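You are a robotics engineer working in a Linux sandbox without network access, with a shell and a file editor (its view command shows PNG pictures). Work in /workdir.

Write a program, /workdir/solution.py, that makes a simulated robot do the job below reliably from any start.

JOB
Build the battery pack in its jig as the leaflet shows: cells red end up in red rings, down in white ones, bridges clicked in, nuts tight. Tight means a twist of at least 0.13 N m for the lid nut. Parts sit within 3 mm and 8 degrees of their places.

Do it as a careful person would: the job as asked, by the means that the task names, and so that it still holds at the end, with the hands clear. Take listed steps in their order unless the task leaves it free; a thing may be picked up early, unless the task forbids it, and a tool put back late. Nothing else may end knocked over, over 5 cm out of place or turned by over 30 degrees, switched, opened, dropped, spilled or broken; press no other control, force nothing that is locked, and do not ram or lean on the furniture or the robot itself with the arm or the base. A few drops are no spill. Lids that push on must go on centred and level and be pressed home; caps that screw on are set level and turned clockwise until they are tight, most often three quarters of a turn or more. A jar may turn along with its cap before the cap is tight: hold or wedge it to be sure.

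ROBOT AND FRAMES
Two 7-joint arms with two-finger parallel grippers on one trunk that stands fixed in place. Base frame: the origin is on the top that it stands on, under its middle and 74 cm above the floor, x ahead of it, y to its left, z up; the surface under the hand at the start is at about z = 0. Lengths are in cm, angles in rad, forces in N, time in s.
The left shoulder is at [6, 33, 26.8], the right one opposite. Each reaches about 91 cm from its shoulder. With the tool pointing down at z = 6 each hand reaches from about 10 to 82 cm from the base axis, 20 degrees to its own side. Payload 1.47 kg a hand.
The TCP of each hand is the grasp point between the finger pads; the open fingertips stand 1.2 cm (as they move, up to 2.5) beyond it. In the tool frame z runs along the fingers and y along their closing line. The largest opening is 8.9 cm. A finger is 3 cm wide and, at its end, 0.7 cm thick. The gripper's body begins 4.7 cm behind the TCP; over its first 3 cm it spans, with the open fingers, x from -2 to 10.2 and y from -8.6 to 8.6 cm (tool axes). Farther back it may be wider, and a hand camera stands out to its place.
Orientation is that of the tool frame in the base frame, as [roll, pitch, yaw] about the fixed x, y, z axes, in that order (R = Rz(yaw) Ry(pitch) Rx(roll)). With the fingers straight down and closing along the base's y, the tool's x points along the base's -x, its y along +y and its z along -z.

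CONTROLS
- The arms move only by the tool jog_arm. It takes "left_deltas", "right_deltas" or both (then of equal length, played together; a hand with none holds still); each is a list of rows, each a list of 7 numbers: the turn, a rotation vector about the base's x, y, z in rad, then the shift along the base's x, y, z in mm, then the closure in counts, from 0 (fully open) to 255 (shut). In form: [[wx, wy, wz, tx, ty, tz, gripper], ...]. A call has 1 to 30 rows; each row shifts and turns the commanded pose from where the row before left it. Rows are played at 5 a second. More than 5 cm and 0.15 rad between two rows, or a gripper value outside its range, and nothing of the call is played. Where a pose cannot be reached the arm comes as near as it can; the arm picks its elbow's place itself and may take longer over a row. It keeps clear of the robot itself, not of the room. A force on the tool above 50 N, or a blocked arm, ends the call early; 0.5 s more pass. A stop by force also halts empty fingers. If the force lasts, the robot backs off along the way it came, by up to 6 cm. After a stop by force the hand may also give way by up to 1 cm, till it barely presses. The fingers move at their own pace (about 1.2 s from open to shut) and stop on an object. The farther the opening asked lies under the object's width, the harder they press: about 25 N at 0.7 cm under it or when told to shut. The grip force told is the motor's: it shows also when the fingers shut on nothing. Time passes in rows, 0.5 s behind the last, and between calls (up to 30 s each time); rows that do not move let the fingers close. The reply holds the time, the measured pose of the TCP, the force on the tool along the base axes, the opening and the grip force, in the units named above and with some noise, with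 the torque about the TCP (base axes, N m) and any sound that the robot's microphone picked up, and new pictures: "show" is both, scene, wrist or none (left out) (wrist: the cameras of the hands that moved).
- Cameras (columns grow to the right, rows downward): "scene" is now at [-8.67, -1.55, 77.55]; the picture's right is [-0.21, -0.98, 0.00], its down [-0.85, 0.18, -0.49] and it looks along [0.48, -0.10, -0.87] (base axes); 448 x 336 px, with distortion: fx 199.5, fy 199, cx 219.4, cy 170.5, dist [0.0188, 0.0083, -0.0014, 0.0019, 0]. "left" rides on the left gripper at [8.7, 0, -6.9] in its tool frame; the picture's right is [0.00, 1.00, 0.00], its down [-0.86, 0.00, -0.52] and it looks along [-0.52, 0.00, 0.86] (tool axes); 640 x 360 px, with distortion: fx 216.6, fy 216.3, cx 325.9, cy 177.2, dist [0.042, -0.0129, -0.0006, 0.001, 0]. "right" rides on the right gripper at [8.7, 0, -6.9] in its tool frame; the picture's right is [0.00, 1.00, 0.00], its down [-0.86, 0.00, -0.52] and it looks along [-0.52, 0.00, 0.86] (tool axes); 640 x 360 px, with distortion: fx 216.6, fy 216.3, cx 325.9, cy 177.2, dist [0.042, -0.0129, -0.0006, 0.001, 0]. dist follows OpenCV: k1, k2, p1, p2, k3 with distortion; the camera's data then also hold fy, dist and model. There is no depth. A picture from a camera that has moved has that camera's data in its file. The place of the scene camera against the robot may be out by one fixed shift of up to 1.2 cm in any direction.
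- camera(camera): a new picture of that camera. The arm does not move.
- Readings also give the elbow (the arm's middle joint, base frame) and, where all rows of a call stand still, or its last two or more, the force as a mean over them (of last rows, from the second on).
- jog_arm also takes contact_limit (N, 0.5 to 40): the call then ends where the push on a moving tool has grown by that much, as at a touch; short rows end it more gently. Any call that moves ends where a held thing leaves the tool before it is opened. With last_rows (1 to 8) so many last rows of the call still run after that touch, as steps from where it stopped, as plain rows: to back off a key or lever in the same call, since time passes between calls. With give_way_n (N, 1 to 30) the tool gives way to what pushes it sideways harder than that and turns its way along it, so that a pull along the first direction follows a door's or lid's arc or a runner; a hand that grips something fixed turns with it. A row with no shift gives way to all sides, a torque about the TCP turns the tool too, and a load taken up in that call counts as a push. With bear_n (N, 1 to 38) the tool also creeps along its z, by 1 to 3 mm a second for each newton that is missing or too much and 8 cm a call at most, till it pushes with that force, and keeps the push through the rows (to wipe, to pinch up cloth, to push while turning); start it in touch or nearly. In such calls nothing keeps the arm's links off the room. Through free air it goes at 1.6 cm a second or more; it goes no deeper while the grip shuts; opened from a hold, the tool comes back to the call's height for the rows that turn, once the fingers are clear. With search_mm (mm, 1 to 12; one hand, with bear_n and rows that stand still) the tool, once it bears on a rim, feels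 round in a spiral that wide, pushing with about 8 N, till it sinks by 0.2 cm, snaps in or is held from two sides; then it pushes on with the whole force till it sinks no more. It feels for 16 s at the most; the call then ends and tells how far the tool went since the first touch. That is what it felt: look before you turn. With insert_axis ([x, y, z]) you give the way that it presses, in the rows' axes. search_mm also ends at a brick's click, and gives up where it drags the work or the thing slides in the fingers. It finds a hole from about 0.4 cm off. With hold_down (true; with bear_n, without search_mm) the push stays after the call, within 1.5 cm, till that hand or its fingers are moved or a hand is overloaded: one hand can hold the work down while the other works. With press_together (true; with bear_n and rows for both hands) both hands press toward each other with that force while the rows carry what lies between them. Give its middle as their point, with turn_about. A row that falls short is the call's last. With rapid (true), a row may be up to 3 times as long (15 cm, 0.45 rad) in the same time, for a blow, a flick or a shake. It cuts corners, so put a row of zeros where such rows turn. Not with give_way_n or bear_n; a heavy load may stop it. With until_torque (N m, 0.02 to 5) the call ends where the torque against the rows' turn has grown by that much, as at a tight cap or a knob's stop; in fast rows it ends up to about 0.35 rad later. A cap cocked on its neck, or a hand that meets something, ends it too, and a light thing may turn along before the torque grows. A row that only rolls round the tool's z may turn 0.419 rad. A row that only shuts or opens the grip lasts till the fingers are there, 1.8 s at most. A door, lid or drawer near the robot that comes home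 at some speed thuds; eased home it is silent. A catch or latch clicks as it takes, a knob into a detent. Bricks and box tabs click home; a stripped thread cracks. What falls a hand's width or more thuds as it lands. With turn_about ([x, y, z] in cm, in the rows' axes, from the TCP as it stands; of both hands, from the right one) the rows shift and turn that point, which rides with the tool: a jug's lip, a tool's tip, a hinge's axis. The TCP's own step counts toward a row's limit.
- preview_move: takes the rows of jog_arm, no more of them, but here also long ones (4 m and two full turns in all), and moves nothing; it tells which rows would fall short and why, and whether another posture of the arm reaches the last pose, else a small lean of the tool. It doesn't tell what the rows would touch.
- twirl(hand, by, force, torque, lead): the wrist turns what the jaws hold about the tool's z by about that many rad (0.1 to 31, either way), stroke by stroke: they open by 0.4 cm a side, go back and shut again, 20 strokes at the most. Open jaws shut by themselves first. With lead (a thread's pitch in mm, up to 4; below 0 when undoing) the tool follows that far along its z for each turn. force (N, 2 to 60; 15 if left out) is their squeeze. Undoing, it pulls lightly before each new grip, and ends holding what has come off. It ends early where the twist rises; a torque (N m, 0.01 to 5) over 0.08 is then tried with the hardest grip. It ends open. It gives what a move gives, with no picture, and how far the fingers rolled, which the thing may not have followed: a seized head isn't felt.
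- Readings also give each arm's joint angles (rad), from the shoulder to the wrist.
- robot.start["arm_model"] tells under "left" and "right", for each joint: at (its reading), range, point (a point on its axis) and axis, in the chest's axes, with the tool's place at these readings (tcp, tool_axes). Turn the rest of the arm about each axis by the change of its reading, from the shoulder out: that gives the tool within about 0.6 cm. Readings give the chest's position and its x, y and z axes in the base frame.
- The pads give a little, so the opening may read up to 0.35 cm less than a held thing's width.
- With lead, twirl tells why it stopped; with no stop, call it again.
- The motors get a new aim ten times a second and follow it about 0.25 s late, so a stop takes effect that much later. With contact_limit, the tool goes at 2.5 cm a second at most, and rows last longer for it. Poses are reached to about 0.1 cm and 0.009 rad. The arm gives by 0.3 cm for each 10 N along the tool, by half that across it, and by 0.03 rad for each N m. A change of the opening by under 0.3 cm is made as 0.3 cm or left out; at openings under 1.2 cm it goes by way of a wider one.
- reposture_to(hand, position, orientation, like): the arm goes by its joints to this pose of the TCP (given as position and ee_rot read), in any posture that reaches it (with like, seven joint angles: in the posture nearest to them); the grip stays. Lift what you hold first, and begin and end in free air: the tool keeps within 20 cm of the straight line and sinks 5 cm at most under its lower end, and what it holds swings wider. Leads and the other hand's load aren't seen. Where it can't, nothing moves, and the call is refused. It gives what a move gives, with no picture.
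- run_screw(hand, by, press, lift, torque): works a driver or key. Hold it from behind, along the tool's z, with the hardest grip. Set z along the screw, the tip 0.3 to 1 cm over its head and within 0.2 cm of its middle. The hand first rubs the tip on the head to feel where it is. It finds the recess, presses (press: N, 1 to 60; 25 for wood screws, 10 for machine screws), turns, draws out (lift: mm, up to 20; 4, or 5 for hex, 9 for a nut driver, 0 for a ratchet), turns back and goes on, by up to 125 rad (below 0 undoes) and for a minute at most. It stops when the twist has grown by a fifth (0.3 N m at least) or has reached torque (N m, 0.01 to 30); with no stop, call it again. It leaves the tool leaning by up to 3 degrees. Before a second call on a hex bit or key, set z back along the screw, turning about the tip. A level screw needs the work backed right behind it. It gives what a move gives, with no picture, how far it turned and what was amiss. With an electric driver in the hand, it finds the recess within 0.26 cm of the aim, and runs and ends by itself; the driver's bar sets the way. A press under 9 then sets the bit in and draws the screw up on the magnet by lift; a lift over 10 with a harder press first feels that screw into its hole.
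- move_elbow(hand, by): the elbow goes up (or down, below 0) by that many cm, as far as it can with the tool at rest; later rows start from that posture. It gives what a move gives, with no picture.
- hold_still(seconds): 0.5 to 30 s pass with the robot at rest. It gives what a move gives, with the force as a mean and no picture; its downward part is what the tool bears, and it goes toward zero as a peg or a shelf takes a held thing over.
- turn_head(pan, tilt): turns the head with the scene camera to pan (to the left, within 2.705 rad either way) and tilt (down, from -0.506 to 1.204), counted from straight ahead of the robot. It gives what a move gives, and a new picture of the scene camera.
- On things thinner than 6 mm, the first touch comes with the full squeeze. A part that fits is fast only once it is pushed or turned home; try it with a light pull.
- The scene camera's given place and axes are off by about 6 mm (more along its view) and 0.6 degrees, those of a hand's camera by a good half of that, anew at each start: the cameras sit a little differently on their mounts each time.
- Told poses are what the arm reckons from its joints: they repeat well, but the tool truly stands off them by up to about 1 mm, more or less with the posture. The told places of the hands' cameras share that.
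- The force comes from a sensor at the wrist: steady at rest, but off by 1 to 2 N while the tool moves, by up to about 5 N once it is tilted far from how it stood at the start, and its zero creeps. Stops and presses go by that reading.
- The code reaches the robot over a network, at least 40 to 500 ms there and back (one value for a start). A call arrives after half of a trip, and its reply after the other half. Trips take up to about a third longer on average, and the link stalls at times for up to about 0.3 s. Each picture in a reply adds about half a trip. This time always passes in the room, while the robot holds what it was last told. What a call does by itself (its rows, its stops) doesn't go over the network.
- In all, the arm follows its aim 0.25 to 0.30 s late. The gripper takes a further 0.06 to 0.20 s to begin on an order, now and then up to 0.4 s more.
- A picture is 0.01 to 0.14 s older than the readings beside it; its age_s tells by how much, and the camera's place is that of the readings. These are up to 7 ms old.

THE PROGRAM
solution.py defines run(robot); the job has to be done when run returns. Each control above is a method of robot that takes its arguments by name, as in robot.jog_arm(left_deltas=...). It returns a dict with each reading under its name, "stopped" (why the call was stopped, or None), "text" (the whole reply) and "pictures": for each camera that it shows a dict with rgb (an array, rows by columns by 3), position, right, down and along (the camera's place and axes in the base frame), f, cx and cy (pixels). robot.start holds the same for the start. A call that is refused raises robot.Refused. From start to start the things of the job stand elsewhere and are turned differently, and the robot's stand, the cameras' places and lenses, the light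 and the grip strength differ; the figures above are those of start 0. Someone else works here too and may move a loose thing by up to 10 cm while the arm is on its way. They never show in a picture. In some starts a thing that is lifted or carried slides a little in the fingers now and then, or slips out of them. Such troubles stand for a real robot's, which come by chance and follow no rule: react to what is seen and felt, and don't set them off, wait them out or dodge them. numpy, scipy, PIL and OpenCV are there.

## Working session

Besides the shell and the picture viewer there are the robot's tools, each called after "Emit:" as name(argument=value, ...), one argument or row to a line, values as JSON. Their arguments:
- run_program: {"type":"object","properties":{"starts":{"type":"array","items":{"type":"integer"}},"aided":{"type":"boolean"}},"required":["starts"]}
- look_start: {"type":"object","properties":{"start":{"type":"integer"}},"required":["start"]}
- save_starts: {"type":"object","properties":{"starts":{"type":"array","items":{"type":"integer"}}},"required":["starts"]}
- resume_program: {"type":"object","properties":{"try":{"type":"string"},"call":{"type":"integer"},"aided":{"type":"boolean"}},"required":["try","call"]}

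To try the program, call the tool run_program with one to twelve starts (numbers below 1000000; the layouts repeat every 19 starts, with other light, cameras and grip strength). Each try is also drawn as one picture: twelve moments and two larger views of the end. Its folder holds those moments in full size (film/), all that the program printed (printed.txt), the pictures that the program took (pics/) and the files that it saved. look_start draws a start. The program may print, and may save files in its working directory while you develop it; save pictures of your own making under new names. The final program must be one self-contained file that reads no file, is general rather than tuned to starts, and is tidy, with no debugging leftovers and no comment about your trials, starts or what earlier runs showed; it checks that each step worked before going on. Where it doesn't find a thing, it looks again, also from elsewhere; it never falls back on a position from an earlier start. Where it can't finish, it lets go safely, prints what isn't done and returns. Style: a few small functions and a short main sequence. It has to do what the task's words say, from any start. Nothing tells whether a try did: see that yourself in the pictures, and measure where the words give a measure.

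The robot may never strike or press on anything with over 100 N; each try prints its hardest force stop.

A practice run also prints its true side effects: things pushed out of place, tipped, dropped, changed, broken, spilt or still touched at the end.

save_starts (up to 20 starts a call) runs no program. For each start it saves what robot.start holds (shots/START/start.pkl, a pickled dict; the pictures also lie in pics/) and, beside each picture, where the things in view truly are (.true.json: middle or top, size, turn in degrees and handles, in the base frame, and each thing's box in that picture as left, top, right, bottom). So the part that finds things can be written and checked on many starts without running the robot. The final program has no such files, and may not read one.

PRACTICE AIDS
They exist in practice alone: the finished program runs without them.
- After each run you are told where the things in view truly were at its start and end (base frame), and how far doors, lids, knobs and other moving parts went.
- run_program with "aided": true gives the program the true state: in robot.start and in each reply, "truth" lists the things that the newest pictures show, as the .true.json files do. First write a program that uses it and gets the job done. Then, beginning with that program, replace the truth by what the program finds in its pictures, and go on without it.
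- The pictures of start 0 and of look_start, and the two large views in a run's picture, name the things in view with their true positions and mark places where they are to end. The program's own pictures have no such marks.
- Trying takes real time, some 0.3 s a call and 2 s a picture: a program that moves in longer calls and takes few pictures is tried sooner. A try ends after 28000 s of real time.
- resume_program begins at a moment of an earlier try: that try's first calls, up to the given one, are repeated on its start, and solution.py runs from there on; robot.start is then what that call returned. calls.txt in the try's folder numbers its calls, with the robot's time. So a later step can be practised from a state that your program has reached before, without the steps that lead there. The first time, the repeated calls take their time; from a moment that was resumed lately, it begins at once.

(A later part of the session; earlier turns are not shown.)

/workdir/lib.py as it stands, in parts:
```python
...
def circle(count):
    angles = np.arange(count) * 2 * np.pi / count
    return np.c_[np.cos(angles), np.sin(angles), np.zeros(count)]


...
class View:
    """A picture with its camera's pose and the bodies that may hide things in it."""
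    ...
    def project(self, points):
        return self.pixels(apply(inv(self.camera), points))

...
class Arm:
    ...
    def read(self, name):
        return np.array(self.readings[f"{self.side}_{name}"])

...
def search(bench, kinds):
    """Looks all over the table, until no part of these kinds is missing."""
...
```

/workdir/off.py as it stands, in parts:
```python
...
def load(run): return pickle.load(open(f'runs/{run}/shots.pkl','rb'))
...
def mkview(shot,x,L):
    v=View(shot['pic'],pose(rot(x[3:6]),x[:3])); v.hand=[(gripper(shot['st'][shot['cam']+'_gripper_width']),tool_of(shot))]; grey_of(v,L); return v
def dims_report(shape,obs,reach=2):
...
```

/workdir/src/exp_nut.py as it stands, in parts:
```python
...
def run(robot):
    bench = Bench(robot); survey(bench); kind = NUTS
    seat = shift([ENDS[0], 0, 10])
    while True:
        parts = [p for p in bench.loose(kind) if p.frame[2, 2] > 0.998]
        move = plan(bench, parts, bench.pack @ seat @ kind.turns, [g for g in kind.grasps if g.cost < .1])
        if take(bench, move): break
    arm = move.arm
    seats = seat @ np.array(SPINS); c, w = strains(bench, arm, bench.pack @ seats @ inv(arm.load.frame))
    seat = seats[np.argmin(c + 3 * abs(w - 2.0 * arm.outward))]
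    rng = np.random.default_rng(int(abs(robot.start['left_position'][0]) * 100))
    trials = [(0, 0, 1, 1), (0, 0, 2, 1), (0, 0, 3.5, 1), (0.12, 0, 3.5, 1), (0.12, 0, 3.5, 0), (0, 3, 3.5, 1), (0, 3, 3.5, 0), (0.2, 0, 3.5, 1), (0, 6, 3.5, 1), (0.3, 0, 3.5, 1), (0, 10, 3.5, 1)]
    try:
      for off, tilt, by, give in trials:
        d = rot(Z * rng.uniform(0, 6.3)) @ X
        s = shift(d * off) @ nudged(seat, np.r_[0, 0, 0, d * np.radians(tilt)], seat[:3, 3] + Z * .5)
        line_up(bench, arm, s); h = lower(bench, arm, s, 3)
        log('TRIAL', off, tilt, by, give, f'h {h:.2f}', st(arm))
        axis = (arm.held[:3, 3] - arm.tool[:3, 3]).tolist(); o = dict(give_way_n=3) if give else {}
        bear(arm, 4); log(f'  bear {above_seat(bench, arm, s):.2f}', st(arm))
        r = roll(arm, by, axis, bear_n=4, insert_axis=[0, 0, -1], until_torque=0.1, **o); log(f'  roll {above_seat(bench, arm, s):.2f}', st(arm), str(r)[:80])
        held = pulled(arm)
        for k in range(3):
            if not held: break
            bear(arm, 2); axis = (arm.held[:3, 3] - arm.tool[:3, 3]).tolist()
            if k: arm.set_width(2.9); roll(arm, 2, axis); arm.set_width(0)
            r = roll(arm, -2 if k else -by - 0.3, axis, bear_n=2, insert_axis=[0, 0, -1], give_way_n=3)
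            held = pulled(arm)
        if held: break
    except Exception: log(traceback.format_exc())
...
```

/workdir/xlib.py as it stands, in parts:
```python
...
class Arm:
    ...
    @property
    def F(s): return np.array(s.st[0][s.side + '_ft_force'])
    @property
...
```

```bash
cd /workdir && cat > zf.sh <<'E'
#!/bin/bash
# zf.sh run from to side : call, position, force per call
python3 - "$@" <<'P'
import re,sys
run,a,b,side=sys.argv[1:5]
for blk in re.split(r'(?m)^(?=#\d+ )',open(f'runs/{run}/replies.txt').read()):
    m=re.match(r'#(\d+) (\w+) (\w+) (\{.*?\})',blk)
    if m and int(a)<=int(m[1])<=int(b):
        g=lambda k:(re.search(k+r': (.*)',blk) or [0,''])[1]
        ex=[l[:110] for l in blk.splitlines() if re.match('stopped|heard|fingers rolled|strokes|the .* tool went',l)]
        print(m[1],m[2],m[3],re.sub(r"'(show|insert_axis|turn_about|hand)': (\[.*?\]|'\w+'),? ?|'|(left|right)_",'',m[4]),g(side+'_position'),'F',g(side+'_ft_force'),'mean',g(side+'_mean force'),'M',g(side+'_moment'),'w',g(side+'_gripper_width'),*ex)
P
E
chmod +x zf.sh; ./zf.sh 018_start80 212 219 left; echo; ./zf.sh 018_start84 213 220 right; echo; ./zf.sh 018_start91 191 198 right; echo;  ./zf.sh 018_start91 222 246 right
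```

```text
212 left hold_still {seconds: 0.6} [28.26, 10.72, 15.11] F [0.2, 0.5, -0.3] mean [0.01, 0.33, -0.36] M [-0.06, 0.02, 0.0] w 2.21
213 left jog_arm {deltas: 11, contact_limit: 3.0} [28.26, 10.75, 14.0] F [-0.5, 1.2, -0.1] mean  M [-0.08, 0.01, 0.0] w 2.21 stopped in row 7 (left hand): the force on the tool changed by as much as was asked; the commanded pose now li
214 left jog_arm {deltas: 8, bear_n: 4, give_way_n: 3, } [28.52, 10.88, 13.94] F [1.7, 1.7, 3.4] mean  M [0.03, 0.05, 0.01] w 2.21
215 left jog_arm {deltas: 4, } [28.44, 10.85, 13.99] F [2.2, 1.4, 0.4] mean  M [0.01, -0.16, 0.01] w 2.21
216 left hold_still {seconds: 0.6} [28.43, 10.85, 13.99] F [2.4, 1.4, 0.2] mean [2.29, 1.39, 0.29] M [-0.02, -0.11, 0.02] w 2.21
217 left jog_arm {deltas: 21, } [28.24, 10.67, 16.44] F [-0.6, 0.5, -2.5] mean [-0.64, 0.77, -2.42] M [0.05, 0.0, -0.03] w 2.21
218 left jog_arm {deltas: 2, } [28.2, 10.76, 16.37] F [-0.4, 0.3, -2.3] mean  M [-0.05, -0.04, -0.03] w 2.21
219 left jog_arm {deltas: 2, contact_limit: 10} [28.22, 10.82, 16.32] F [-0.5, 1.2, -2.6] mean  M [0.09, 0.03, -0.02] w 2.21 stopped in row 1 (left hand): the force on the tool changed by as much as was asked; the commanded pose now li

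213 right hold_still {seconds: 0.6} [28.61, -9.29, 15.22] F [-0.8, 0.5, -0.3] mean [-0.8, 0.45, -0.42] M [-0.1, -0.1, 0.0] w 2.16
214 right jog_arm {deltas: 12, contact_limit: 3.0} [28.63, -9.29, 14.03] F [-0.6, 0.3, 0.5] mean  M [-0.05, -0.1, 0.0] w 2.16 stopped in row 8 (right hand): the force on the tool changed by as much as was asked; the commanded pose now l
215 right jog_arm {deltas: 8, bear_n: 4, give_way_n: 3, } [28.48, -9.38, 13.99] F [-1.3, -2.1, 3.7] mean  M [-0.13, -0.03, 0.0] w 2.16
216 right jog_arm {deltas: 4, } [28.46, -9.37, 14.01] F [-0.8, -1.1, -4.6] mean  M [-0.09, -0.04, 0.0] w 2.16
217 right hold_still {seconds: 0.6} [28.48, -9.35, 14.01] F [-1.0, -1.6, -5.6] mean [-1.0, -1.6, -5.48] M [-0.16, 0.0, -0.02] w 2.16
218 right jog_arm {deltas: 3, } [28.48, -9.35, 13.99] F [-1.4, -0.9, -1.5] mean  M [-0.14, 0.0, -0.01] w 2.16
219 right twirl {by: 14, lead: 0.7, torque: 0.17} [28.51, -9.2, 13.85] F [-0.7, 0.7, -0.2] mean [-0.84, 0.69, -0.16] M [-0.12, -0.09, -0.01] w 3.24 fingers rolled: 13.998 strokes: 6
220 right jog_arm {deltas: 2, } [28.52, -9.2, 13.85] F [-0.8, 0.6, -0.2] mean [-0.84, 0.65, -0.16] M [-0.12, -0.09, -0.01] w 3.76

191 right hold_still {seconds: 0.6} [33.62, -4.25, 15.11] F [0.8, 0.4, -0.1] mean [0.78, 0.42, -0.16] M [-0.06, 0.11, 0.0] w 2.16
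192 right jog_arm {deltas: 11, contact_limit: 3.0} [33.68, -4.27, 13.96] F [0.6, 0.1, 0.2] mean  M [-0.03, 0.08, -0.01] w 2.16 stopped in row 7 (right hand): the force on the tool changed by as much as was asked; the commanded pose now l
193 right jog_arm {deltas: 8, bear_n: 4, give_way_n: 3, } [33.6, -4.24, 13.95] F [-0.6, -2.1, 5.5] mean  M [-0.08, 0.14, 0.02] w 2.16
194 right jog_arm {deltas: 4, } [33.56, -4.28, 13.95] F [0.7, -2.3, -1.0] mean  M [-0.1, 0.02, -0.01] w 2.16
195 right hold_still {seconds: 0.6} [33.56, -4.28, 13.95] F [0.8, -2.3, -0.9] mean [0.75, -2.23, -0.99] M [-0.11, 0.04, -0.01] w 2.16
196 right jog_arm {deltas: 3, } [33.58, -4.26, 13.95] F [-0.2, -2.9, 3.2] mean  M [-0.19, 0.1, -0.02] w 2.16
197 right twirl {by: 14, lead: 0.7, torque: 0.17} [33.56, -4.32, 13.77] F [0.4, 0.1, 0.2] mean [0.45, 0.09, 0.21] M [-0.01, 0.05, -0.01] w 3.28 fingers rolled: 13.998 strokes: 6
198 right jog_arm {deltas: 2, } [33.56, -4.32, 13.77] F [0.5, 0.1, 0.3] mean [0.49, 0.1, 0.2] M [0.0, 0.06, -0.01] w 3.76

222 right hold_still {seconds: 0.6} [33.61, -14.57, 15.22] F [0.2, 0.3, -0.1] mean [0.24, 0.29, -0.06] M [-0.04, 0.0, -0.01] w 2.16
223 right jog_arm {deltas: 12, contact_limit: 3.0} [33.61, -14.59, 14.2] F [-0.4, 0.0, 0.8] mean  M [-0.1, 0.01, -0.01] w 2.16 stopped in row 8 (right hand): the force on the tool changed by as much as was asked; the commanded pose now l
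224 right jog_arm {deltas: 6, bear_n: 4, } [33.55, -14.63, 13.98] F [-0.9, -3.2, 3.6] mean [-1.02, -1.71, 2.63] M [-0.23, 0.2, 0.0] w 2.12
225 right jog_arm {deltas: 8, bear_n: 4, give_way_n: 3, } [33.53, -14.64, 13.94] F [-2.2, -1.1, 5.3] mean  M [-0.01, 0.21, 0.01] w 2.12
226 right jog_arm {deltas: 4, } [33.49, -14.62, 13.97] F [0.3, 0.1, -2.6] mean  M [-0.01, 0.04, 0.0] w 2.12
227 right hold_still {seconds: 0.6} [33.5, -14.61, 13.98] F [0.3, 0.4, -2.9] mean [0.26, 0.29, -2.85] M [-0.05, 0.05, 0.01] w 2.12
228 right jog_arm {deltas: 3, } [33.52, -14.63, 13.95] F [-1.3, -1.0, 2.5] mean  M [-0.01, 0.07, -0.01] w 2.12
229 right twirl {by: 14, lead: 0.7, torque: 0.17} [33.53, -14.62, 13.83] F [0.4, 0.5, 0.0] mean [0.46, 0.49, -0.01] M [-0.07, 0.04, -0.01] w 3.24 fingers rolled: 13.998 strokes: 6
230 right jog_arm {deltas: 2, } [33.52, -14.62, 13.83] F [0.4, 0.5, -0.1] mean [0.4, 0.49, -0.03] M [-0.08, 0.04, -0.01] w 3.76
231 right jog_arm {deltas: 7, } [33.5, -14.61, 20.35] F [0.2, 0.2, 0.2] mean  M [-0.03, 0.01, -0.02] w 3.76
232 right jog_arm {deltas: 6, } [33.63, -14.67, 16.87] F [-0.1, 0.4, 0.4] mean [0.2, 0.52, -0.09] M [-0.07, -0.04, 0.0] w 3.37
233 right jog_arm {deltas: 2, } [33.57, -14.58, 15.86] F [0.2, 0.2, 0.2] mean  M [-0.04, 0.01, 0.0] w 3.37
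234 right jog_arm {deltas: 7, contact_limit: 6} [33.59, -14.6, 13.84] F [0.2, 0.4, 0.1] mean  M [-0.06, 0.01, 0.01] w 3.37
235 right twirl {by: 20, lead: 0.7, torque: 0.17} [33.55, -14.77, 13.64] F [0.6, 0.5, 0.0] mean [0.67, 0.42, 0.07] M [-0.07, 0.05, 0.01] w 3.24 fingers rolled: 10.455 strokes: 6 stopped: the twist at the wrist rose to the torque asked for
236 right jog_arm {deltas: 2, } [33.55, -14.77, 13.64] F [0.8, 0.5, 0.1] mean [0.64, 0.48, 0.07] M [-0.07, 0.08, 0.01] w 3.76
237 right jog_arm {deltas: 6, } [33.54, -14.81, 20.18] F [0.5, 0.5, 0.0] mean  M [-0.07, 0.04, 0.0] w 3.76
238 right jog_arm {deltas: 11, } [33.53, -4.12, 16.86] F [0.5, 0.7, 0.1] mean [0.52, 0.72, -0.06] M [-0.09, 0.03, 0.01] w 3.37
239 right jog_arm {deltas: 2, } [33.59, -4.26, 15.78] F [0.5, 0.4, 0.2] mean  M [-0.04, 0.03, 0.0] w 3.37
240 right jog_arm {deltas: 2, } [33.56, -4.25, 15.9] F [0.4, 0.6, -0.2] mean  M [-0.07, 0.03, 0.0] w 3.37
241 right jog_arm {deltas: 7, contact_limit: 6} [33.59, -4.25, 13.89] F [0.4, 0.7, 0.0] mean  M [-0.11, 0.02, 0.0] w 3.37
242 right twirl {by: 20, lead: 0.7, torque: 0.17} [33.54, -4.26, 13.73] F [0.4, 0.7, 0.0] mean [0.39, 0.65, -0.04] M [-0.11, 0.01, -0.01] w 3.28 fingers rolled: 5.411 strokes: 5 stopped: the twist at the wrist rose to the torque asked for
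243 right jog_arm {deltas: 2, } [33.54, -4.26, 13.73] F [0.4, 0.6, 0.0] mean [0.4, 0.62, -0.06] M [-0.09, 0.01, -0.01] w 3.8
244 right jog_arm {deltas: 6, } [33.55, -4.26, 20.25] F [0.7, 0.4, 0.1] mean  M [-0.05, 0.06, 0.0] w 3.8
245 right jog_arm {deltas: 3, } [33.55, -4.27, 21.74] F [0.5, 0.6, -0.1] mean [0.36, 0.41, 0.27] M [-0.09, 0.04, -0.01] w 3.8
246 right jog_arm {deltas: 17, } [42.67, -42.3, 40.07] F [0.4, 0.5, -0.1] mean [0.23, 0.31, 0.27] M [-0.06, 0.03, 0.0] w 3.8
```

```bash
cd /workdir && grep -n "did not click" runs/018_start84/log.txt | head -1; awk '/SEATED.*upper/{f=1} /SEATED.*board/{f=0} f' runs/018_start84/log.txt | cut -c1-210 | grep -v "refresh True\|line_up pack"; grep -h "snap" runs/018_start*/log.txt | cut -c1-200
```

```text
120: 514.8 #163 attempt TROUBLE a bridge did not click in
 352.2 #107 SEATED True 0.82 1.0 upper holder [ 28.45 -14.32   7.95] t0 y-90.0 err [-0.05  0.18 -0.05] t0 y90.0
 352.2 #107 plan left cost 3.6 g0.0 w1.4 lean 0,0 yaw -77,-0 from [ 17.06 -18.37   1.5 ]
 366.3 #113 grip 1.4
 372.6 #115 inspect [ 0.   -0.17  0.  ] [-0.02 -0.41 -0.12] [0.68, 0.68, 0.31, 0.17] bridge [ 28.48 -11.56  14.18] t0 y179.7 err [-0.12  0.14 -0.02] t1 y90.0
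 379.7 #118     left jog_arm {'contact_limit': 5.5} stopped in row 8 (left hand): the force on the tool changed by as much [ 28.48 -11.86  11.26] F [-0.1  0.2  0.9] w 1.4
 379.7 #118 lower 0.39
 398.7 #120     left jog_arm {'bear_n': 9, 'search_mm': 4} None the left tool went since the first touch: [-0.29, 0.67, -0.13] [ 28.22 -11.29  11.12] F [-0.7 -7.2  7. ] w 1.4
 398.7 #120 lead_in True 0.25 [-0.7 -7.2  7. ]
 400.8 #121     left jog_arm {'bear_n': 20} None heard: snap [ 28.26 -11.59  10.89] F [-2.4 -7.  19.8] w 1.4
 405.3 #123 SEATED True 0.95 0.98 bridge [ 28.48 -11.71   8.4 ] t0 y-0.1 err [-0.02  0.09  0.  ] t0 y90.0
 405.3 #123 plan left cost 4.3 g1.8 w1.4 lean 0,0 yaw -7,-0 from [ 20.96 -29.58   1.5 ]
 416.7 #127 grip 1.4
 421.8 #129 inspect [-0.   -0.16 -0.  ] [-0.03  0.04 -0.05] [0.54, 0.2, 0.19, 0.21] bridge [ 28.55 -14.11  14.19] t0 y180.0 err [-0.05  0.19 -0.01] t4 y90.0
 431.7 #134     left jog_arm {'contact_limit': 5.5} stopped in row 10 (left hand): the force on the tool changed by as muc [ 29.42 -14.4   11.1 ] F [0.  0.4 1.1] w 1.4
 431.7 #134 lower 0.15
 431.7 #134 lead_in True 0.15 [0.  0.4 1.1]
 433.7 #135     left jog_arm {'bear_n': 20} None heard: snap [ 29.46 -14.49  10.91] F [-3.1  7.6 20.4] w 1.4
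 437.8 #137 SEATED True 0.95 0.97 bridge [ 28.51 -14.27   8.4 ] t0 y-0.2 err [0.01 0.23 0.  ] t0 y90.0
 437.8 #137 plan None
 437.8 #137 plan right cost 6.2 g2.3 w4.96 lean 15,15 yaw -14,60 from [ 20.11 -42.07   1.5 ]
 453.1 #140     left reposture_to {} None [26.44 64.94 40.05] F [-0.2 -0.1 -0.2] w 1.93
 465.9 #145 grip 5.0
 467.5 #146 set_down
 478.4 #148     right jog_arm {'contact_limit': 4} stopped in row 17 (right hand): the force on the tool changed by as mu [36.11 10.23  3.77] F [-0.9 -0.6  0.2] w 5.0
 482.1 #150 plan right cost 2.0 g0.0 w1.4 lean 0,0 yaw -30,-0 from [35.91  9.71  1.5 ]
 494.0 #154 grip 1.4
 499.6 #156 inspect [-0.02 -0.    0.  ] [ 0.   -0.35 -0.03] [0.76, 0.79, 0.17, 0.16] bridge [ 28.49 -16.8   14.16] t0 y179.6 err [ 0.09 -0.   -0.04] t0 y90.0
 508.4 #160     right jog_arm {'contact_limit': 5.5} stopped in row 10 (right hand): the force on the tool changed by as mu [ 28.62 -17.05  10.98] F [-0.9 -0.2  0.5] w 1.4
 508.4 #160 lower 0.11
 508.4 #160 lead_in True 0.11 [-0.9 -0.2  0.5]
 514.8 #163 attempt TROUBLE a bridge did not click in
 514.8 #163 recover
 516.4 #164 regain
 532.3 #167 SEATED True 0.9 1.0 bridge [ 28.59 -17.07   8.4 ] t0 y-0.2 err [-0.01  0.03 -0.1 ] t0 y90.0
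 532.3 #167 press_in
 532.3 #167 plan right cost 0.7 g0.0 w0.0 lean 0,0 yaw -0,-0 from [ 28.59 -17.07   8.4 ]
 541.6 #170     right jog_arm {'contact_limit': 4} stopped in row 14 (right hand): the force on the tool changed by as mu [ 28.7  -17.11  11.66] F [-1.2  0.2  0.6] w 0.0
 543.6 #171     right jog_arm {'bear_n': 28} None heard: snap [ 28.74 -17.04  11.5 ] F [-10.4  -7.2  27.8] w 0.0
 547.5 #173 press_in True
 547.5 #173 plan left cost 1.7 g0.0 w1.4 lean 0,0 yaw -90,-90 from [ 29.3  -31.48   2.9 ]
 569.5 #179 grip 1.4
 574.8 #181 inspect [0.01 0.04 0.  ] [ 0.01 -0.52 -0.31] [0.72, 0.71, 0.37, 0.29] board [ 21.63 -14.57  14.57] t1 y-90.0 err [-0.07  0.13 -0.03] t0 y-90.0
 584.3 #185     left jog_arm {'contact_limit': 7} stopped in row 19 (left hand): the force on the tool changed by as muc [ 28.61 -15.54  12.35] F [-0.4  0.1  0.7] w 1.4
 584.3 #185 lower 0.01
 322.7 #119     right jog_arm {'bear_n': 20} None heard: snap [28.54  8.35 10.55] F [-4.1 -6.2 19.5] w 5.0
 396.9 #150     left jog_arm {'bear_n': 20} None heard: snap [28.55  5.49 10.89] F [-3.7  5.7 19.4] w 1.41
 458.4 #174     left jog_arm {'bear_n': 20} None heard: snap [28.38  2.87 10.89] F [-6.3  6.4 20.3] w 1.41
 400.8 #121     left jog_arm {'bear_n': 20} None heard: snap [ 28.26 -11.59  10.89] F [-2.4 -7.  19.8] w 1.4
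 433.7 #135     left jog_arm {'bear_n': 20} None heard: snap [ 29.46 -14.49  10.91] F [-3.1  7.6 20.4] w 1.4
 543.6 #171     right jog_arm {'bear_n': 28} None heard: snap [ 28.74 -17.04  11.5 ] F [-10.4  -7.2  27.8] w 0.0
 317.1 #118     right jog_arm {'bear_n': 20} None heard: snap [28.61 -1.67 10.63] F [-4.6 -5.6 19.9] w 4.99
 356.4 #133     right jog_arm {'bear_n': 20} None heard: snap [28.59 -4.25 10.62] F [-4.1 -5.6 21.3] w 4.99
 416.0 #160     right jog_arm {'bear_n': 20} None heard: snap [28.61 -6.93 10.97] F [-6.  -6.4 19.7] w 1.4
 299.5 #108     left jog_arm {'bear_n': 20} None heard: snap [33.48 -6.91 11.  ] F [-6.6  7.7 20. ] w 1.4
 330.9 #123     left jog_arm {'bear_n': 9, 'search_mm': 4} stopped in row 6 (left hand): it sank and bears again, or is held from the left tool went since the first touch: [-0.11, 0.07, -0.34] heard: 
 375.9 #140     right jog_arm {'bear_n': 20} None heard: snap [ 33.95 -11.99  11.11] F [-6.3 -5.3 19.6] w 1.4
```

```bash
cd /workdir && ./zf.sh 018_start84 116 122 left; echo;  ./zf.sh 018_start84 158 163 right; echo; ./zf.sh 018_start91 119 125 left; grep -n "real\|search_mm" runs/018_start*/log.txt | cut -c1-220; cat runs/018_start91/log.txt | grep -c .
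```

```text
116 left jog_arm {deltas: 2, } [28.48, -11.85, 16.62] F [0.0, 0.1, -0.2] mean  M [-0.02, 0.0, 0.01] w 1.4
117 left jog_arm {deltas: 3, contact_limit: 10} [28.42, -11.85, 12.23] F [-0.1, 0.1, -0.2] mean  M [-0.01, -0.01, 0.0] w 1.4
118 left jog_arm {deltas: 11, contact_limit: 5.5} [28.48, -11.86, 11.26] F [-0.1, 0.2, 0.9] mean  M [0.05, 0.02, 0.01] w 1.4 stopped in row 8 (left hand): the force on the tool changed by as much as was asked; the commanded pose now li
119 left jog_arm {deltas: 6, bear_n: 9, } [28.5, -11.97, 11.26] F [-0.9, 2.0, 8.8] mean [-0.77, 1.8, 8.22] M [0.07, 0.1, -0.01] w 1.4
120 left jog_arm {deltas: 6, bear_n: 9, search_mm: 4} [28.22, -11.29, 11.12] F [-0.7, -7.2, 7.0] mean [-0.61, 0.62, 7.75] M [-0.26, 0.01, -0.05] w 1.4 the left tool went since the first touch: [-0.29, 0.67, -0.13]
121 left jog_arm {deltas: 6, bear_n: 20, } [28.26, -11.59, 10.89] F [-2.4, -7.0, 19.8] mean [-2.16, -7.33, 16.71] M [0.02, 0.22, 0.0] w 1.4 heard: snap
122 left jog_arm {deltas: 2, } [28.22, -11.73, 10.96] F [0.1, -2.5, -0.4] mean [0.19, -2.09, -0.08] M [0.01, -0.03, 0.0] w 1.84

158 right jog_arm {deltas: 3, contact_limit: 10} [28.48, -17.21, 12.16] F [-0.6, -0.1, -0.6] mean  M [-0.01, -0.08, 0.0] w 1.4
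159 right jog_arm {deltas: 2, } [28.53, -17.1, 12.17] F [-0.5, 0.4, -0.5] mean  M [-0.08, -0.07, -0.01] w 1.4
160 right jog_arm {deltas: 11, contact_limit: 5.5} [28.62, -17.05, 10.98] F [-0.9, -0.2, 0.5] mean  M [-0.06, -0.07, 0.0] w 1.4 stopped in row 10 (right hand): the force on the tool changed by as much as was asked; the commanded pose now 
161 right jog_arm {deltas: 6, bear_n: 20, } [28.71, -17.02, 10.91] F [-6.7, -4.3, 18.7] mean [-6.31, -4.19, 17.55] M [-0.22, 0.09, -0.02] w 1.4
162 right jog_arm {deltas: 2, } [28.69, -17.03, 10.96] F [-0.5, 0.8, -0.1] mean [-0.57, 0.55, -0.08] M [-0.05, -0.05, -0.01] w 2.0
163 right jog_arm {deltas: 6, } [28.52, -17.12, 16.6] F [-0.6, -0.1, -0.6] mean  M [0.0, -0.08, -0.01] w 2.0

119 left jog_arm {deltas: 2, } [33.42, -9.48, 16.79] F [-0.2, 0.3, -0.2] mean  M [-0.05, -0.04, -0.01] w 1.4
120 left jog_arm {deltas: 3, contact_limit: 10} [33.44, -9.41, 12.26] F [-0.3, 0.1, -0.1] mean  M [-0.03, -0.05, -0.01] w 1.4
121 left jog_arm {deltas: 10, contact_limit: 5.5} [33.46, -9.41, 11.34] F [-0.6, 0.3, 0.4] mean  M [-0.01, -0.04, -0.01] w 1.4 stopped in row 8 (left hand): the force on the tool changed by as much as was asked; the commanded pose now li
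122 left jog_arm {deltas: 6, bear_n: 9, } [33.45, -9.45, 11.33] F [-3.4, 3.9, 9.5] mean [-3.06, 3.61, 8.4] M [0.11, 0.0, 0.02] w 1.4
123 left jog_arm {deltas: 6, bear_n: 9, search_mm: 4} [33.35, -9.41, 10.95] F [-0.4, -0.3, 1.0] mean [-1.59, 0.41, 6.85] M [-0.02, -0.02, -0.01] w 1.4 the left tool went since the first touch: [-0.11, 0.07, -0.34] heard: snap stopped in row 6 (left hand): it sank and bears again, or is held from two sides; the commanded pose is now th
124 left jog_arm {deltas: 2, } [33.35, -9.42, 10.95] F [-0.3, 0.2, -0.1] mean [-0.37, 0.01, 0.13] M [-0.04, -0.05, -0.01] w 2.0
125 left jog_arm {deltas: 6, } [33.31, -9.38, 17.44] F [-0.2, 0.2, -0.2] mean  M [-0.05, -0.03, -0.01] w 2.0
runs/018_start84/log.txt:28: 107.9 #20     left jog_arm {'bear_n': 9, 'search_mm': 5} None the left tool went since the first touch: [0.19, 0.66, -0.09] [ 27.   -11.12   7.55] F [-9.8 -2.6  9. ] w 1.84
runs/018_start84/log.txt:39: 161.1 #37     left jog_arm {'bear_n': 9, 'search_mm': 5} None the left tool went since the first touch: [0.14, 0.16, -0.09] [ 26.95 -14.03   7.5 ] F [-5.2  1.8  6.6] w 1.84
runs/018_start84/log.txt:73: 311.8 #92     left jog_arm {'bear_n': 9, 'search_mm': 5} None the left tool went since the first touch: [0.08, 0.17, -0.14] [ 30.36 -16.73   7.49] F [-1.8 -0.4  5.5] w 1.84
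runs/018_start84/log.txt:91: 398.7 #120     left jog_arm {'bear_n': 9, 'search_mm': 4} None the left tool went since the first touch: [-0.29, 0.67, -0.13] [ 28.22 -11.29  11.12] F [-0.7 -7.2  7. ] w 1.4
runs/018_start85/log.txt:54: 178.6 #63     left jog_arm {'bear_n': 9, 'search_mm': 5} stopped in row 6 (left hand): it sank and bears again, or is held from the left tool went since the first touch: [-0.04, 0.12, -1.12] 
runs/018_start85/log.txt:137: 493.8 #189     left jog_arm {'bear_n': 9, 'search_mm': 5} stopped in row 6 (left hand): it sank and bears again, or is held from the left tool went since the first touch: [-0.06, 0.17, -1.87
runs/018_start91/log.txt:94: 330.9 #123     left jog_arm {'bear_n': 9, 'search_mm': 4} stopped in row 6 (left hand): it sank and bears again, or is held from the left tool went since the first touch: [-0.11, 0.07, -0.34]
runs/018_start91/log.txt:115: 425.4 #152     right jog_arm {'bear_n': 9, 'search_mm': 5} None the right tool went since the first touch: [-0.21, -0.03, -0.01] [ 33.47 -10.78  12.27] F [1.7 3.4 7.5] w 1.4
172
```

```bash
cd /workdir && sed -n '1,8p;20,44p;68,77p' runs/018_start84/log.txt | grep -v "new\|refresh" | cut -c1-200
```

```text
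   8.4 #2     left reposture_to {} None [26.48 64.82 40.02] F [ 0.1  0.  -0.1] w 8.87
  25.2 #6 calibrate right True [ 28.51 -14.45] -90.07 [-0.32 -0.13 -0.08] [0.01 0.15 0.1 ]
  31.6 #8     right reposture_to {} None [ 42.78 -42.33  40.03] F [0.3 0.1 0. ] w 8.87
  48.2 #11 calibrate left True [ 28.41 -14.29] -90.01 [-0.17 -0.11  0.17] [ 0.15 -0.4  -0.27]
  48.2 #11 spot 6 missing []
  48.2 #11 search
  48.2 #11 plan left cost 0.3 g0.0 w1.8 lean 0,0 yaw -74,-90 from [22.2   2.74  4.05]
  76.0 #14 grip 1.84
  80.6 #16 inspect [ 0.01  0.07 -0.  ] [ 0.18 -0.06  0.  ] [0.66, 0.46, 0.27, 0.24] cell [ 26.63 -11.7   16.71] t0 y90.3 err [-0.07  0.2   0.01] t0 y-106.0
  87.4 #18 line_up pack [ 28.43 -14.3 ] -90.01 0.82 resid [-0.06 -0.01]
  89.8 #19     left jog_arm {'contact_limit': 7} stopped in row 8 (left hand): the force on the tool changed by as much [ 26.71 -11.73   8.71] F [ 0.3 -0.5 -0.7] w 1.84
  89.8 #19 lower 1.06
 107.9 #20     left jog_arm {'bear_n': 9, 'search_mm': 5} None the left tool went since the first touch: [0.19, 0.66, -0.09] [ 27.   -11.12   7.55] F [-9.8 -2.6  9. ] w 1.84
 109.4 #21     left jog_arm {'contact_limit': 7} stopped in row 4 (left hand): the force on the tool changed by as much [ 26.96 -11.15   7.56] F [-1.  -0.9  0.6] w 1.84
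 109.4 #21 lower -0.09
 113.0 #23 SEATED True 0.79 0.82 cell [ 26.68 -11.7    4.45] t0 y-90.0 err [-0.02  0.2  -0.05] t0 y-108.0
 113.0 #23 plan left cost 0.3 g0.0 w1.8 lean 0,0 yaw -75,-90 from [27.72  7.29  4.05]
 126.4 #29 grip 1.84
 131.4 #31 inspect [0.02 0.17 0.  ] [-0.05 -0.3   0.  ] [0.63, 0.63, 0.39, 0.38] cell [ 26.57 -14.31  16.77] t180 y89.6 err [-0.13  0.29 -0.03] t180 y-106.0
 140.6 #35 line_up pack [ 28.44 -14.22] -89.97 0.76 resid [-0.03  0.02]
 143.1 #36     left jog_arm {'contact_limit': 7} stopped in row 8 (left hand): the force on the tool changed by as much [ 26.77 -14.13   8.69] F [ 0.2  0.4 -0.5] w 1.84
 143.1 #36 lower 1.04
 161.1 #37     left jog_arm {'bear_n': 9, 'search_mm': 5} None the left tool went since the first touch: [0.14, 0.16, -0.09] [ 26.95 -14.03   7.5 ] F [-5.2  1.8  6.6] w 1.84
 162.5 #38 lower -0.17
 166.7 #40 SEATED True 0.63 0.92 cell [ 26.69 -14.22   4.45] t180 y-90.0 err [-0.01  0.18 -0.05] t180 y-110.0
 166.7 #40 plan left cost 0.3 g0.0 w1.8 lean 0,0 yaw -75,-90 from [27.72  2.73  4.05]
 179.5 #46 grip 1.84
 279.4 #86 grip 1.84
 284.6 #88 inspect [0.01 0.08 0.  ] [-0.04 -0.04  0.  ] [0.66, 0.66, 0.42, 0.33] cell [ 30.15 -16.89  16.7 ] t180 y90.3 err [-0.05  0.31  0.  ] t179 y-103.0
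 291.3 #90 line_up pack [ 28.45 -14.25] -89.83 0.66 resid [ 0.03 -0.03]
 293.7 #91     left jog_arm {'contact_limit': 7} stopped in row 8 (left hand): the force on the tool changed by as much [ 30.31 -16.87   8.72] F [ 0.1 -0.3 -0.5] w 1.84
 293.7 #91 lower 1.08
 311.8 #92     left jog_arm {'bear_n': 9, 'search_mm': 5} None the left tool went since the first touch: [0.08, 0.17, -0.14] [ 30.36 -16.73   7.49] F [-1.8 -0.4  5.5] w 1.84
 313.2 #93 lower -0.16
 317.3 #95 SEATED True 0.69 0.95 cell [ 30.21 -16.84   4.45] t180 y-89.8 err [-0.09  0.26 -0.05] t180 y-104.0
 317.3 #95 plan left cost 1.7 g0.0 w6.05 lean 0,0 yaw 14,-90 from [34.93 14.01  2.05]
```

```bash
cd /workdir && cat t30.py; cat off.py; python3 - <<'E'
import pickle,cv2,numpy as np
from off import *
st=pickle.load(open('runs/018_start80/v232.pkl','rb'))
im=cv2.imdecode(st['pic']['rgb'],1)
v=View(dict(st['pic'],rgb=im),st['mount'],st['grey'])
p=v.project(np.array([[-7.74,2.39,.65]]))[0]
im=np.ascontiguousarray(im[...,::-1]); cv2.circle(im,tuple(p.astype(int)),14,(0,0,255),1)
cv2.imwrite('v/a.png',cv2.resize(im,None,fx=1.5,fy=1.5))
E
```

```text
from off import *
import sys
run=sys.argv[1]; ims=[]
for n in sys.argv[2:]:
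    st,b,v=state(run,int(n)); p=nearest_part(b,st); print(p.kind.name,p.middle,st['tool'][:3,3],st['width'],true_of(st,p.kind,p.frame))
    v.scene=b.bodies(p); print(examine(b,[v],p.kind,p.frame,8)[0], len(best_views([v],p.kind.shape,p.frame)), v.sees(apply(p.frame,p.kind.shape.skin(1.0)),0).mean())
    im=np.clip(v.rgb[:,:,::-1],0,255).astype('u1').copy()
    for q in v.project(apply(p.frame,p.kind.shape.corners)): cv2.circle(im,tuple(map(int,q)),1,(0,255,0),-1)
    ims.append(cv2.rotate(im,cv2.ROTATE_180))
cv2.imwrite('v/a.png',np.hstack(ims))
from lib import *
import pickle
np.set_printoptions(precision=3,suppress=True,linewidth=200)
def draw(items,out,cols=4,sc=3,half=70):
    """items: list of (view,[(shape,frame)],label)"""
    ims=[]
    for view,bodies,label in items:
        c=view.project(apply(bodies[0][1],bodies[0][0].middle)); 
        cs=view.project(apply(bodies[0][1],list(itertools.product(*zip(bodies[0][0].low,bodies[0][0].high)))))
        h=float(np.clip(abs(cs-c).max()*1.15,22,170)); S=half*sc/h
        M=np.array([[-S,0,half*sc+S*c[0]],[0,-S,half*sc+S*c[1]]])
        im=cv2.warpAffine(np.clip(view.rgb[:,:,::-1],0,255).astype('u1'),M,(2*half*sc,2*half*sc),flags=cv2.INTER_CUBIC)
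        for shape,frame in bodies:
            for p in visible_edges(shape,view,frame)[1]:
                q=M@np.r_[p,1]; cv2.circle(im,(int(q[0]*16),int(q[1]*16)),12,(0,255,0),-1,cv2.LINE_AA,4)
        cv2.putText(im,str(label),(3,14),0,.5,(0,255,255),1); ims.append(im)
    while len(ims)%cols: ims.append(np.zeros_like(ims[0]))
    cv2.imwrite(out,np.vstack([np.hstack(ims[i:i+cols]) for i in range(0,len(ims),cols)]))
def load(run): return pickle.load(open(f'runs/{run}/shots.pkl','rb'))
def grey_of(view,L):
    g=np.mgrid[-11:11.1:1,-29:29.1:1].reshape(2,-1).T; P=np.c_[g+L,np.full(len(g),.8)]; ok=view.sees(P)
    view.grey=np.ones(3)
    view.grey=np.median(view.colour_at(view.project(P[ok])),0) if ok.sum()>30 else np.full(3,138.)
def tool_of(shot,side=None):
    side=side or shot['cam']; st=shot['st']
    return pose(Rotation.from_euler('xyz',st[side+'_ee_rot']).as_matrix(),st[side+'_position'])
def mkview(shot,x,L):
    v=View(shot['pic'],pose(rot(x[3:6]),x[:3])); v.hand=[(gripper(shot['st'][shot['cam']+'_gripper_width']),tool_of(shot))]; grey_of(v,L); return v
def dims_report(shape,obs,reach=2):
    """obs: list of (views,frame). Jointly re-fit poses and per-solid dims (linear), print corrections."""
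    nS=len(shape.solids); rows=[];rhs=[];w=[];col={}
    for k,(views,frame) in enumerate(obs):
        for v in views:
            P,found,n,merit=matches(shape,v,frame,reach)
            if not len(P): continue
            eye=apply(inv(frame),v.camera[:3,3]); AP,AT,own=shape.rims(eye)
            j=[int(np.argmin(norm(AP-p))) for p in P]; own=own[j]; T=AT[j]
            px=v.project(apply(frame,P)); J=np.stack([((v.project(apply(frame,P+1e-3*e))-px)*n).sum(1)/1e-3 for e in np.eye(3)],1)
            for p,t,o,Jr,r,m in zip(P,T,own,J,((found-px)*n).sum(1),merit):
                a=np.zeros(nS*6+6*len(obs)); d=shape.dims[o]; s=np.sign(p[:2]-d[:2]); rad=d[4]==d[2]==d[3]
                a[o*6:o*6+2]=Jr[:2]
                if rad: a[o*6+2]=Jr[:2]@unit(p[:2]-d[:2])
                else: a[o*6+2:o*6+4]=Jr[:2]*s
                if abs(t[2])<.5: a[o*6+(5 if abs(p[2]-d[6])<1e-6 else 4)]=Jr[2]
                a[nS*6+6*k:nS*6+6*k+6]=np.r_[Jr,np.cross(p,Jr)]
                rows.append(a);rhs.append(r);w.append(m)
            for cs,sg in zip(visible_edges(shape,v,frame)[3:],(-1,1)):
                c=v.colour_at(found+sg*2.2*n)
                for name in set(cs): col.setdefault(name,[]).append(c[cs==name])
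    A=np.array(rows);b=np.array(rhs);w=np.array(w);x=np.zeros(A.shape[1]); pr=np.r_[np.tile([.1,.1,.3,.3,.3,.3],nS),np.tile([.3,.3,.02,.003,.003,.02],len(obs))]
    for sc in (1,.7,.5,.5):
        ww=w/(1+((A@x-b)/sc)**2)**2; H=A.T@(ww[:,None]*A)+np.diag(pr**-2.)*.1; x=np.linalg.solve(H,A.T@(ww*b))
    sd=np.sqrt(np.diag(np.linalg.inv(H))*.1)
    for o,s in enumerate(shape.solids):
        d=shape.dims[o][[0,1,2,3,5,6]]+x[o*6:o*6+6]
        print('  ',s[0].ljust(7),' '.join(f'{v:6.2f}' if e<.06 else '   -  ' for v,e in zip(d,sd[o*6:o*6+6])))
    print('   rms',np.median(abs(A@x-b)).round(2),{str(k):np.median(np.vstack(c),0).round(2).tolist() for k,c in col.items() if k!='unknown'})
def draw_matches(items,out,cols=4,S0=300,reach=2):
    ims=[]
    for view,shape,frame,label in items:
        c=view.project(apply(frame,shape.middle)); cs=view.project(apply(frame,list(itertools.product(*zip(shape.low,shape.high)))))
        h=float(np.clip(abs(cs-c).max()*1.1,15,200)); S=S0/2/h; M=np.array([[-S,0,S0/2+S*c[0]],[0,-S,S0/2+S*c[1]]])
        im=cv2.warpAffine(np.clip(view.rgb[:,:,::-1],0,255).astype('u1'),M,(S0,S0),flags=cv2.INTER_CUBIC)
        P,found,n,merit=matches(shape,view,frame,reach)
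        for p,f,m in zip(view.project(apply(frame,P)),found,merit):
            q,r=(M@np.r_[p,1]*16).astype(int),(M@np.r_[f,1]*16).astype(int); k=min(m/.3,1); col=(0,int(255*k),int(255*(1-k)))
            cv2.line(im,tuple(q),tuple(r),col,1,cv2.LINE_AA,4); cv2.circle(im,tuple(q),20,col,-1,cv2.LINE_AA,4)
        cv2.putText(im,str(label),(3,14),0,.5,(0,255,255),1); ims.append(im)
    while len(ims)%cols: ims.append(np.zeros_like(ims[0]))
    cv2.imwrite(out,np.vstack([np.hstack(ims[i:i+cols]) for i in range(0,len(ims),cols)]))
KN={k.name:k for k in KINDS}
NAMES = {CELLS: 'pack cell', UPPERS: 'upper cell holder', BRIDGES: 'contact bridge', BOARDS: 'protection board', LIDS: 'pack lid', NUTS: 'lid nut'}
class B0(Bench):
    def __init__(s): s.built=[]
def state(run,n):
    st=pickle.load(open(f'runs/{run}/v{n}.pkl','rb')); pic=dict(st['pic'],rgb=cv2.imdecode(st['pic']['rgb'],1))
    b=B0(); b.jig,b.pack=st['jig'],st['pack']; b.stack=st['stack'] and Shape(*st['stack']); b.parts=[Part(KN[k],f) for k,f in st['parts']]
    v=View(pic,st['mount'],st['grey']); v.hand=[(gripper(round(st['width'],1)),st['tool'])]; v.scene=b.bodies()
    return st,b,v
def nearest_part(b,st): return min(b.parts,key=lambda p:norm((p.middle-st['tool'][:3,3])[:2]))
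def true_of(st,kind,frame):
    m=apply(frame,kind.shape.middle); T=[t for t in st['truth'] or [] if t['name']==NAMES[kind]]
    return min(T,key=lambda t:norm(m-t['centre'])) if T else None
def matches(shape,v,frame,reach):
    P,n,o,m=match_edges(shape,v,frame,reach); k=(m*np.exp(-.5*(o/reach)**2)).argmax(1); r=np.arange(len(P))
    return P,v.project(apply(frame,P))+o[r,k][:,None]*n,n,m[r,k]
```

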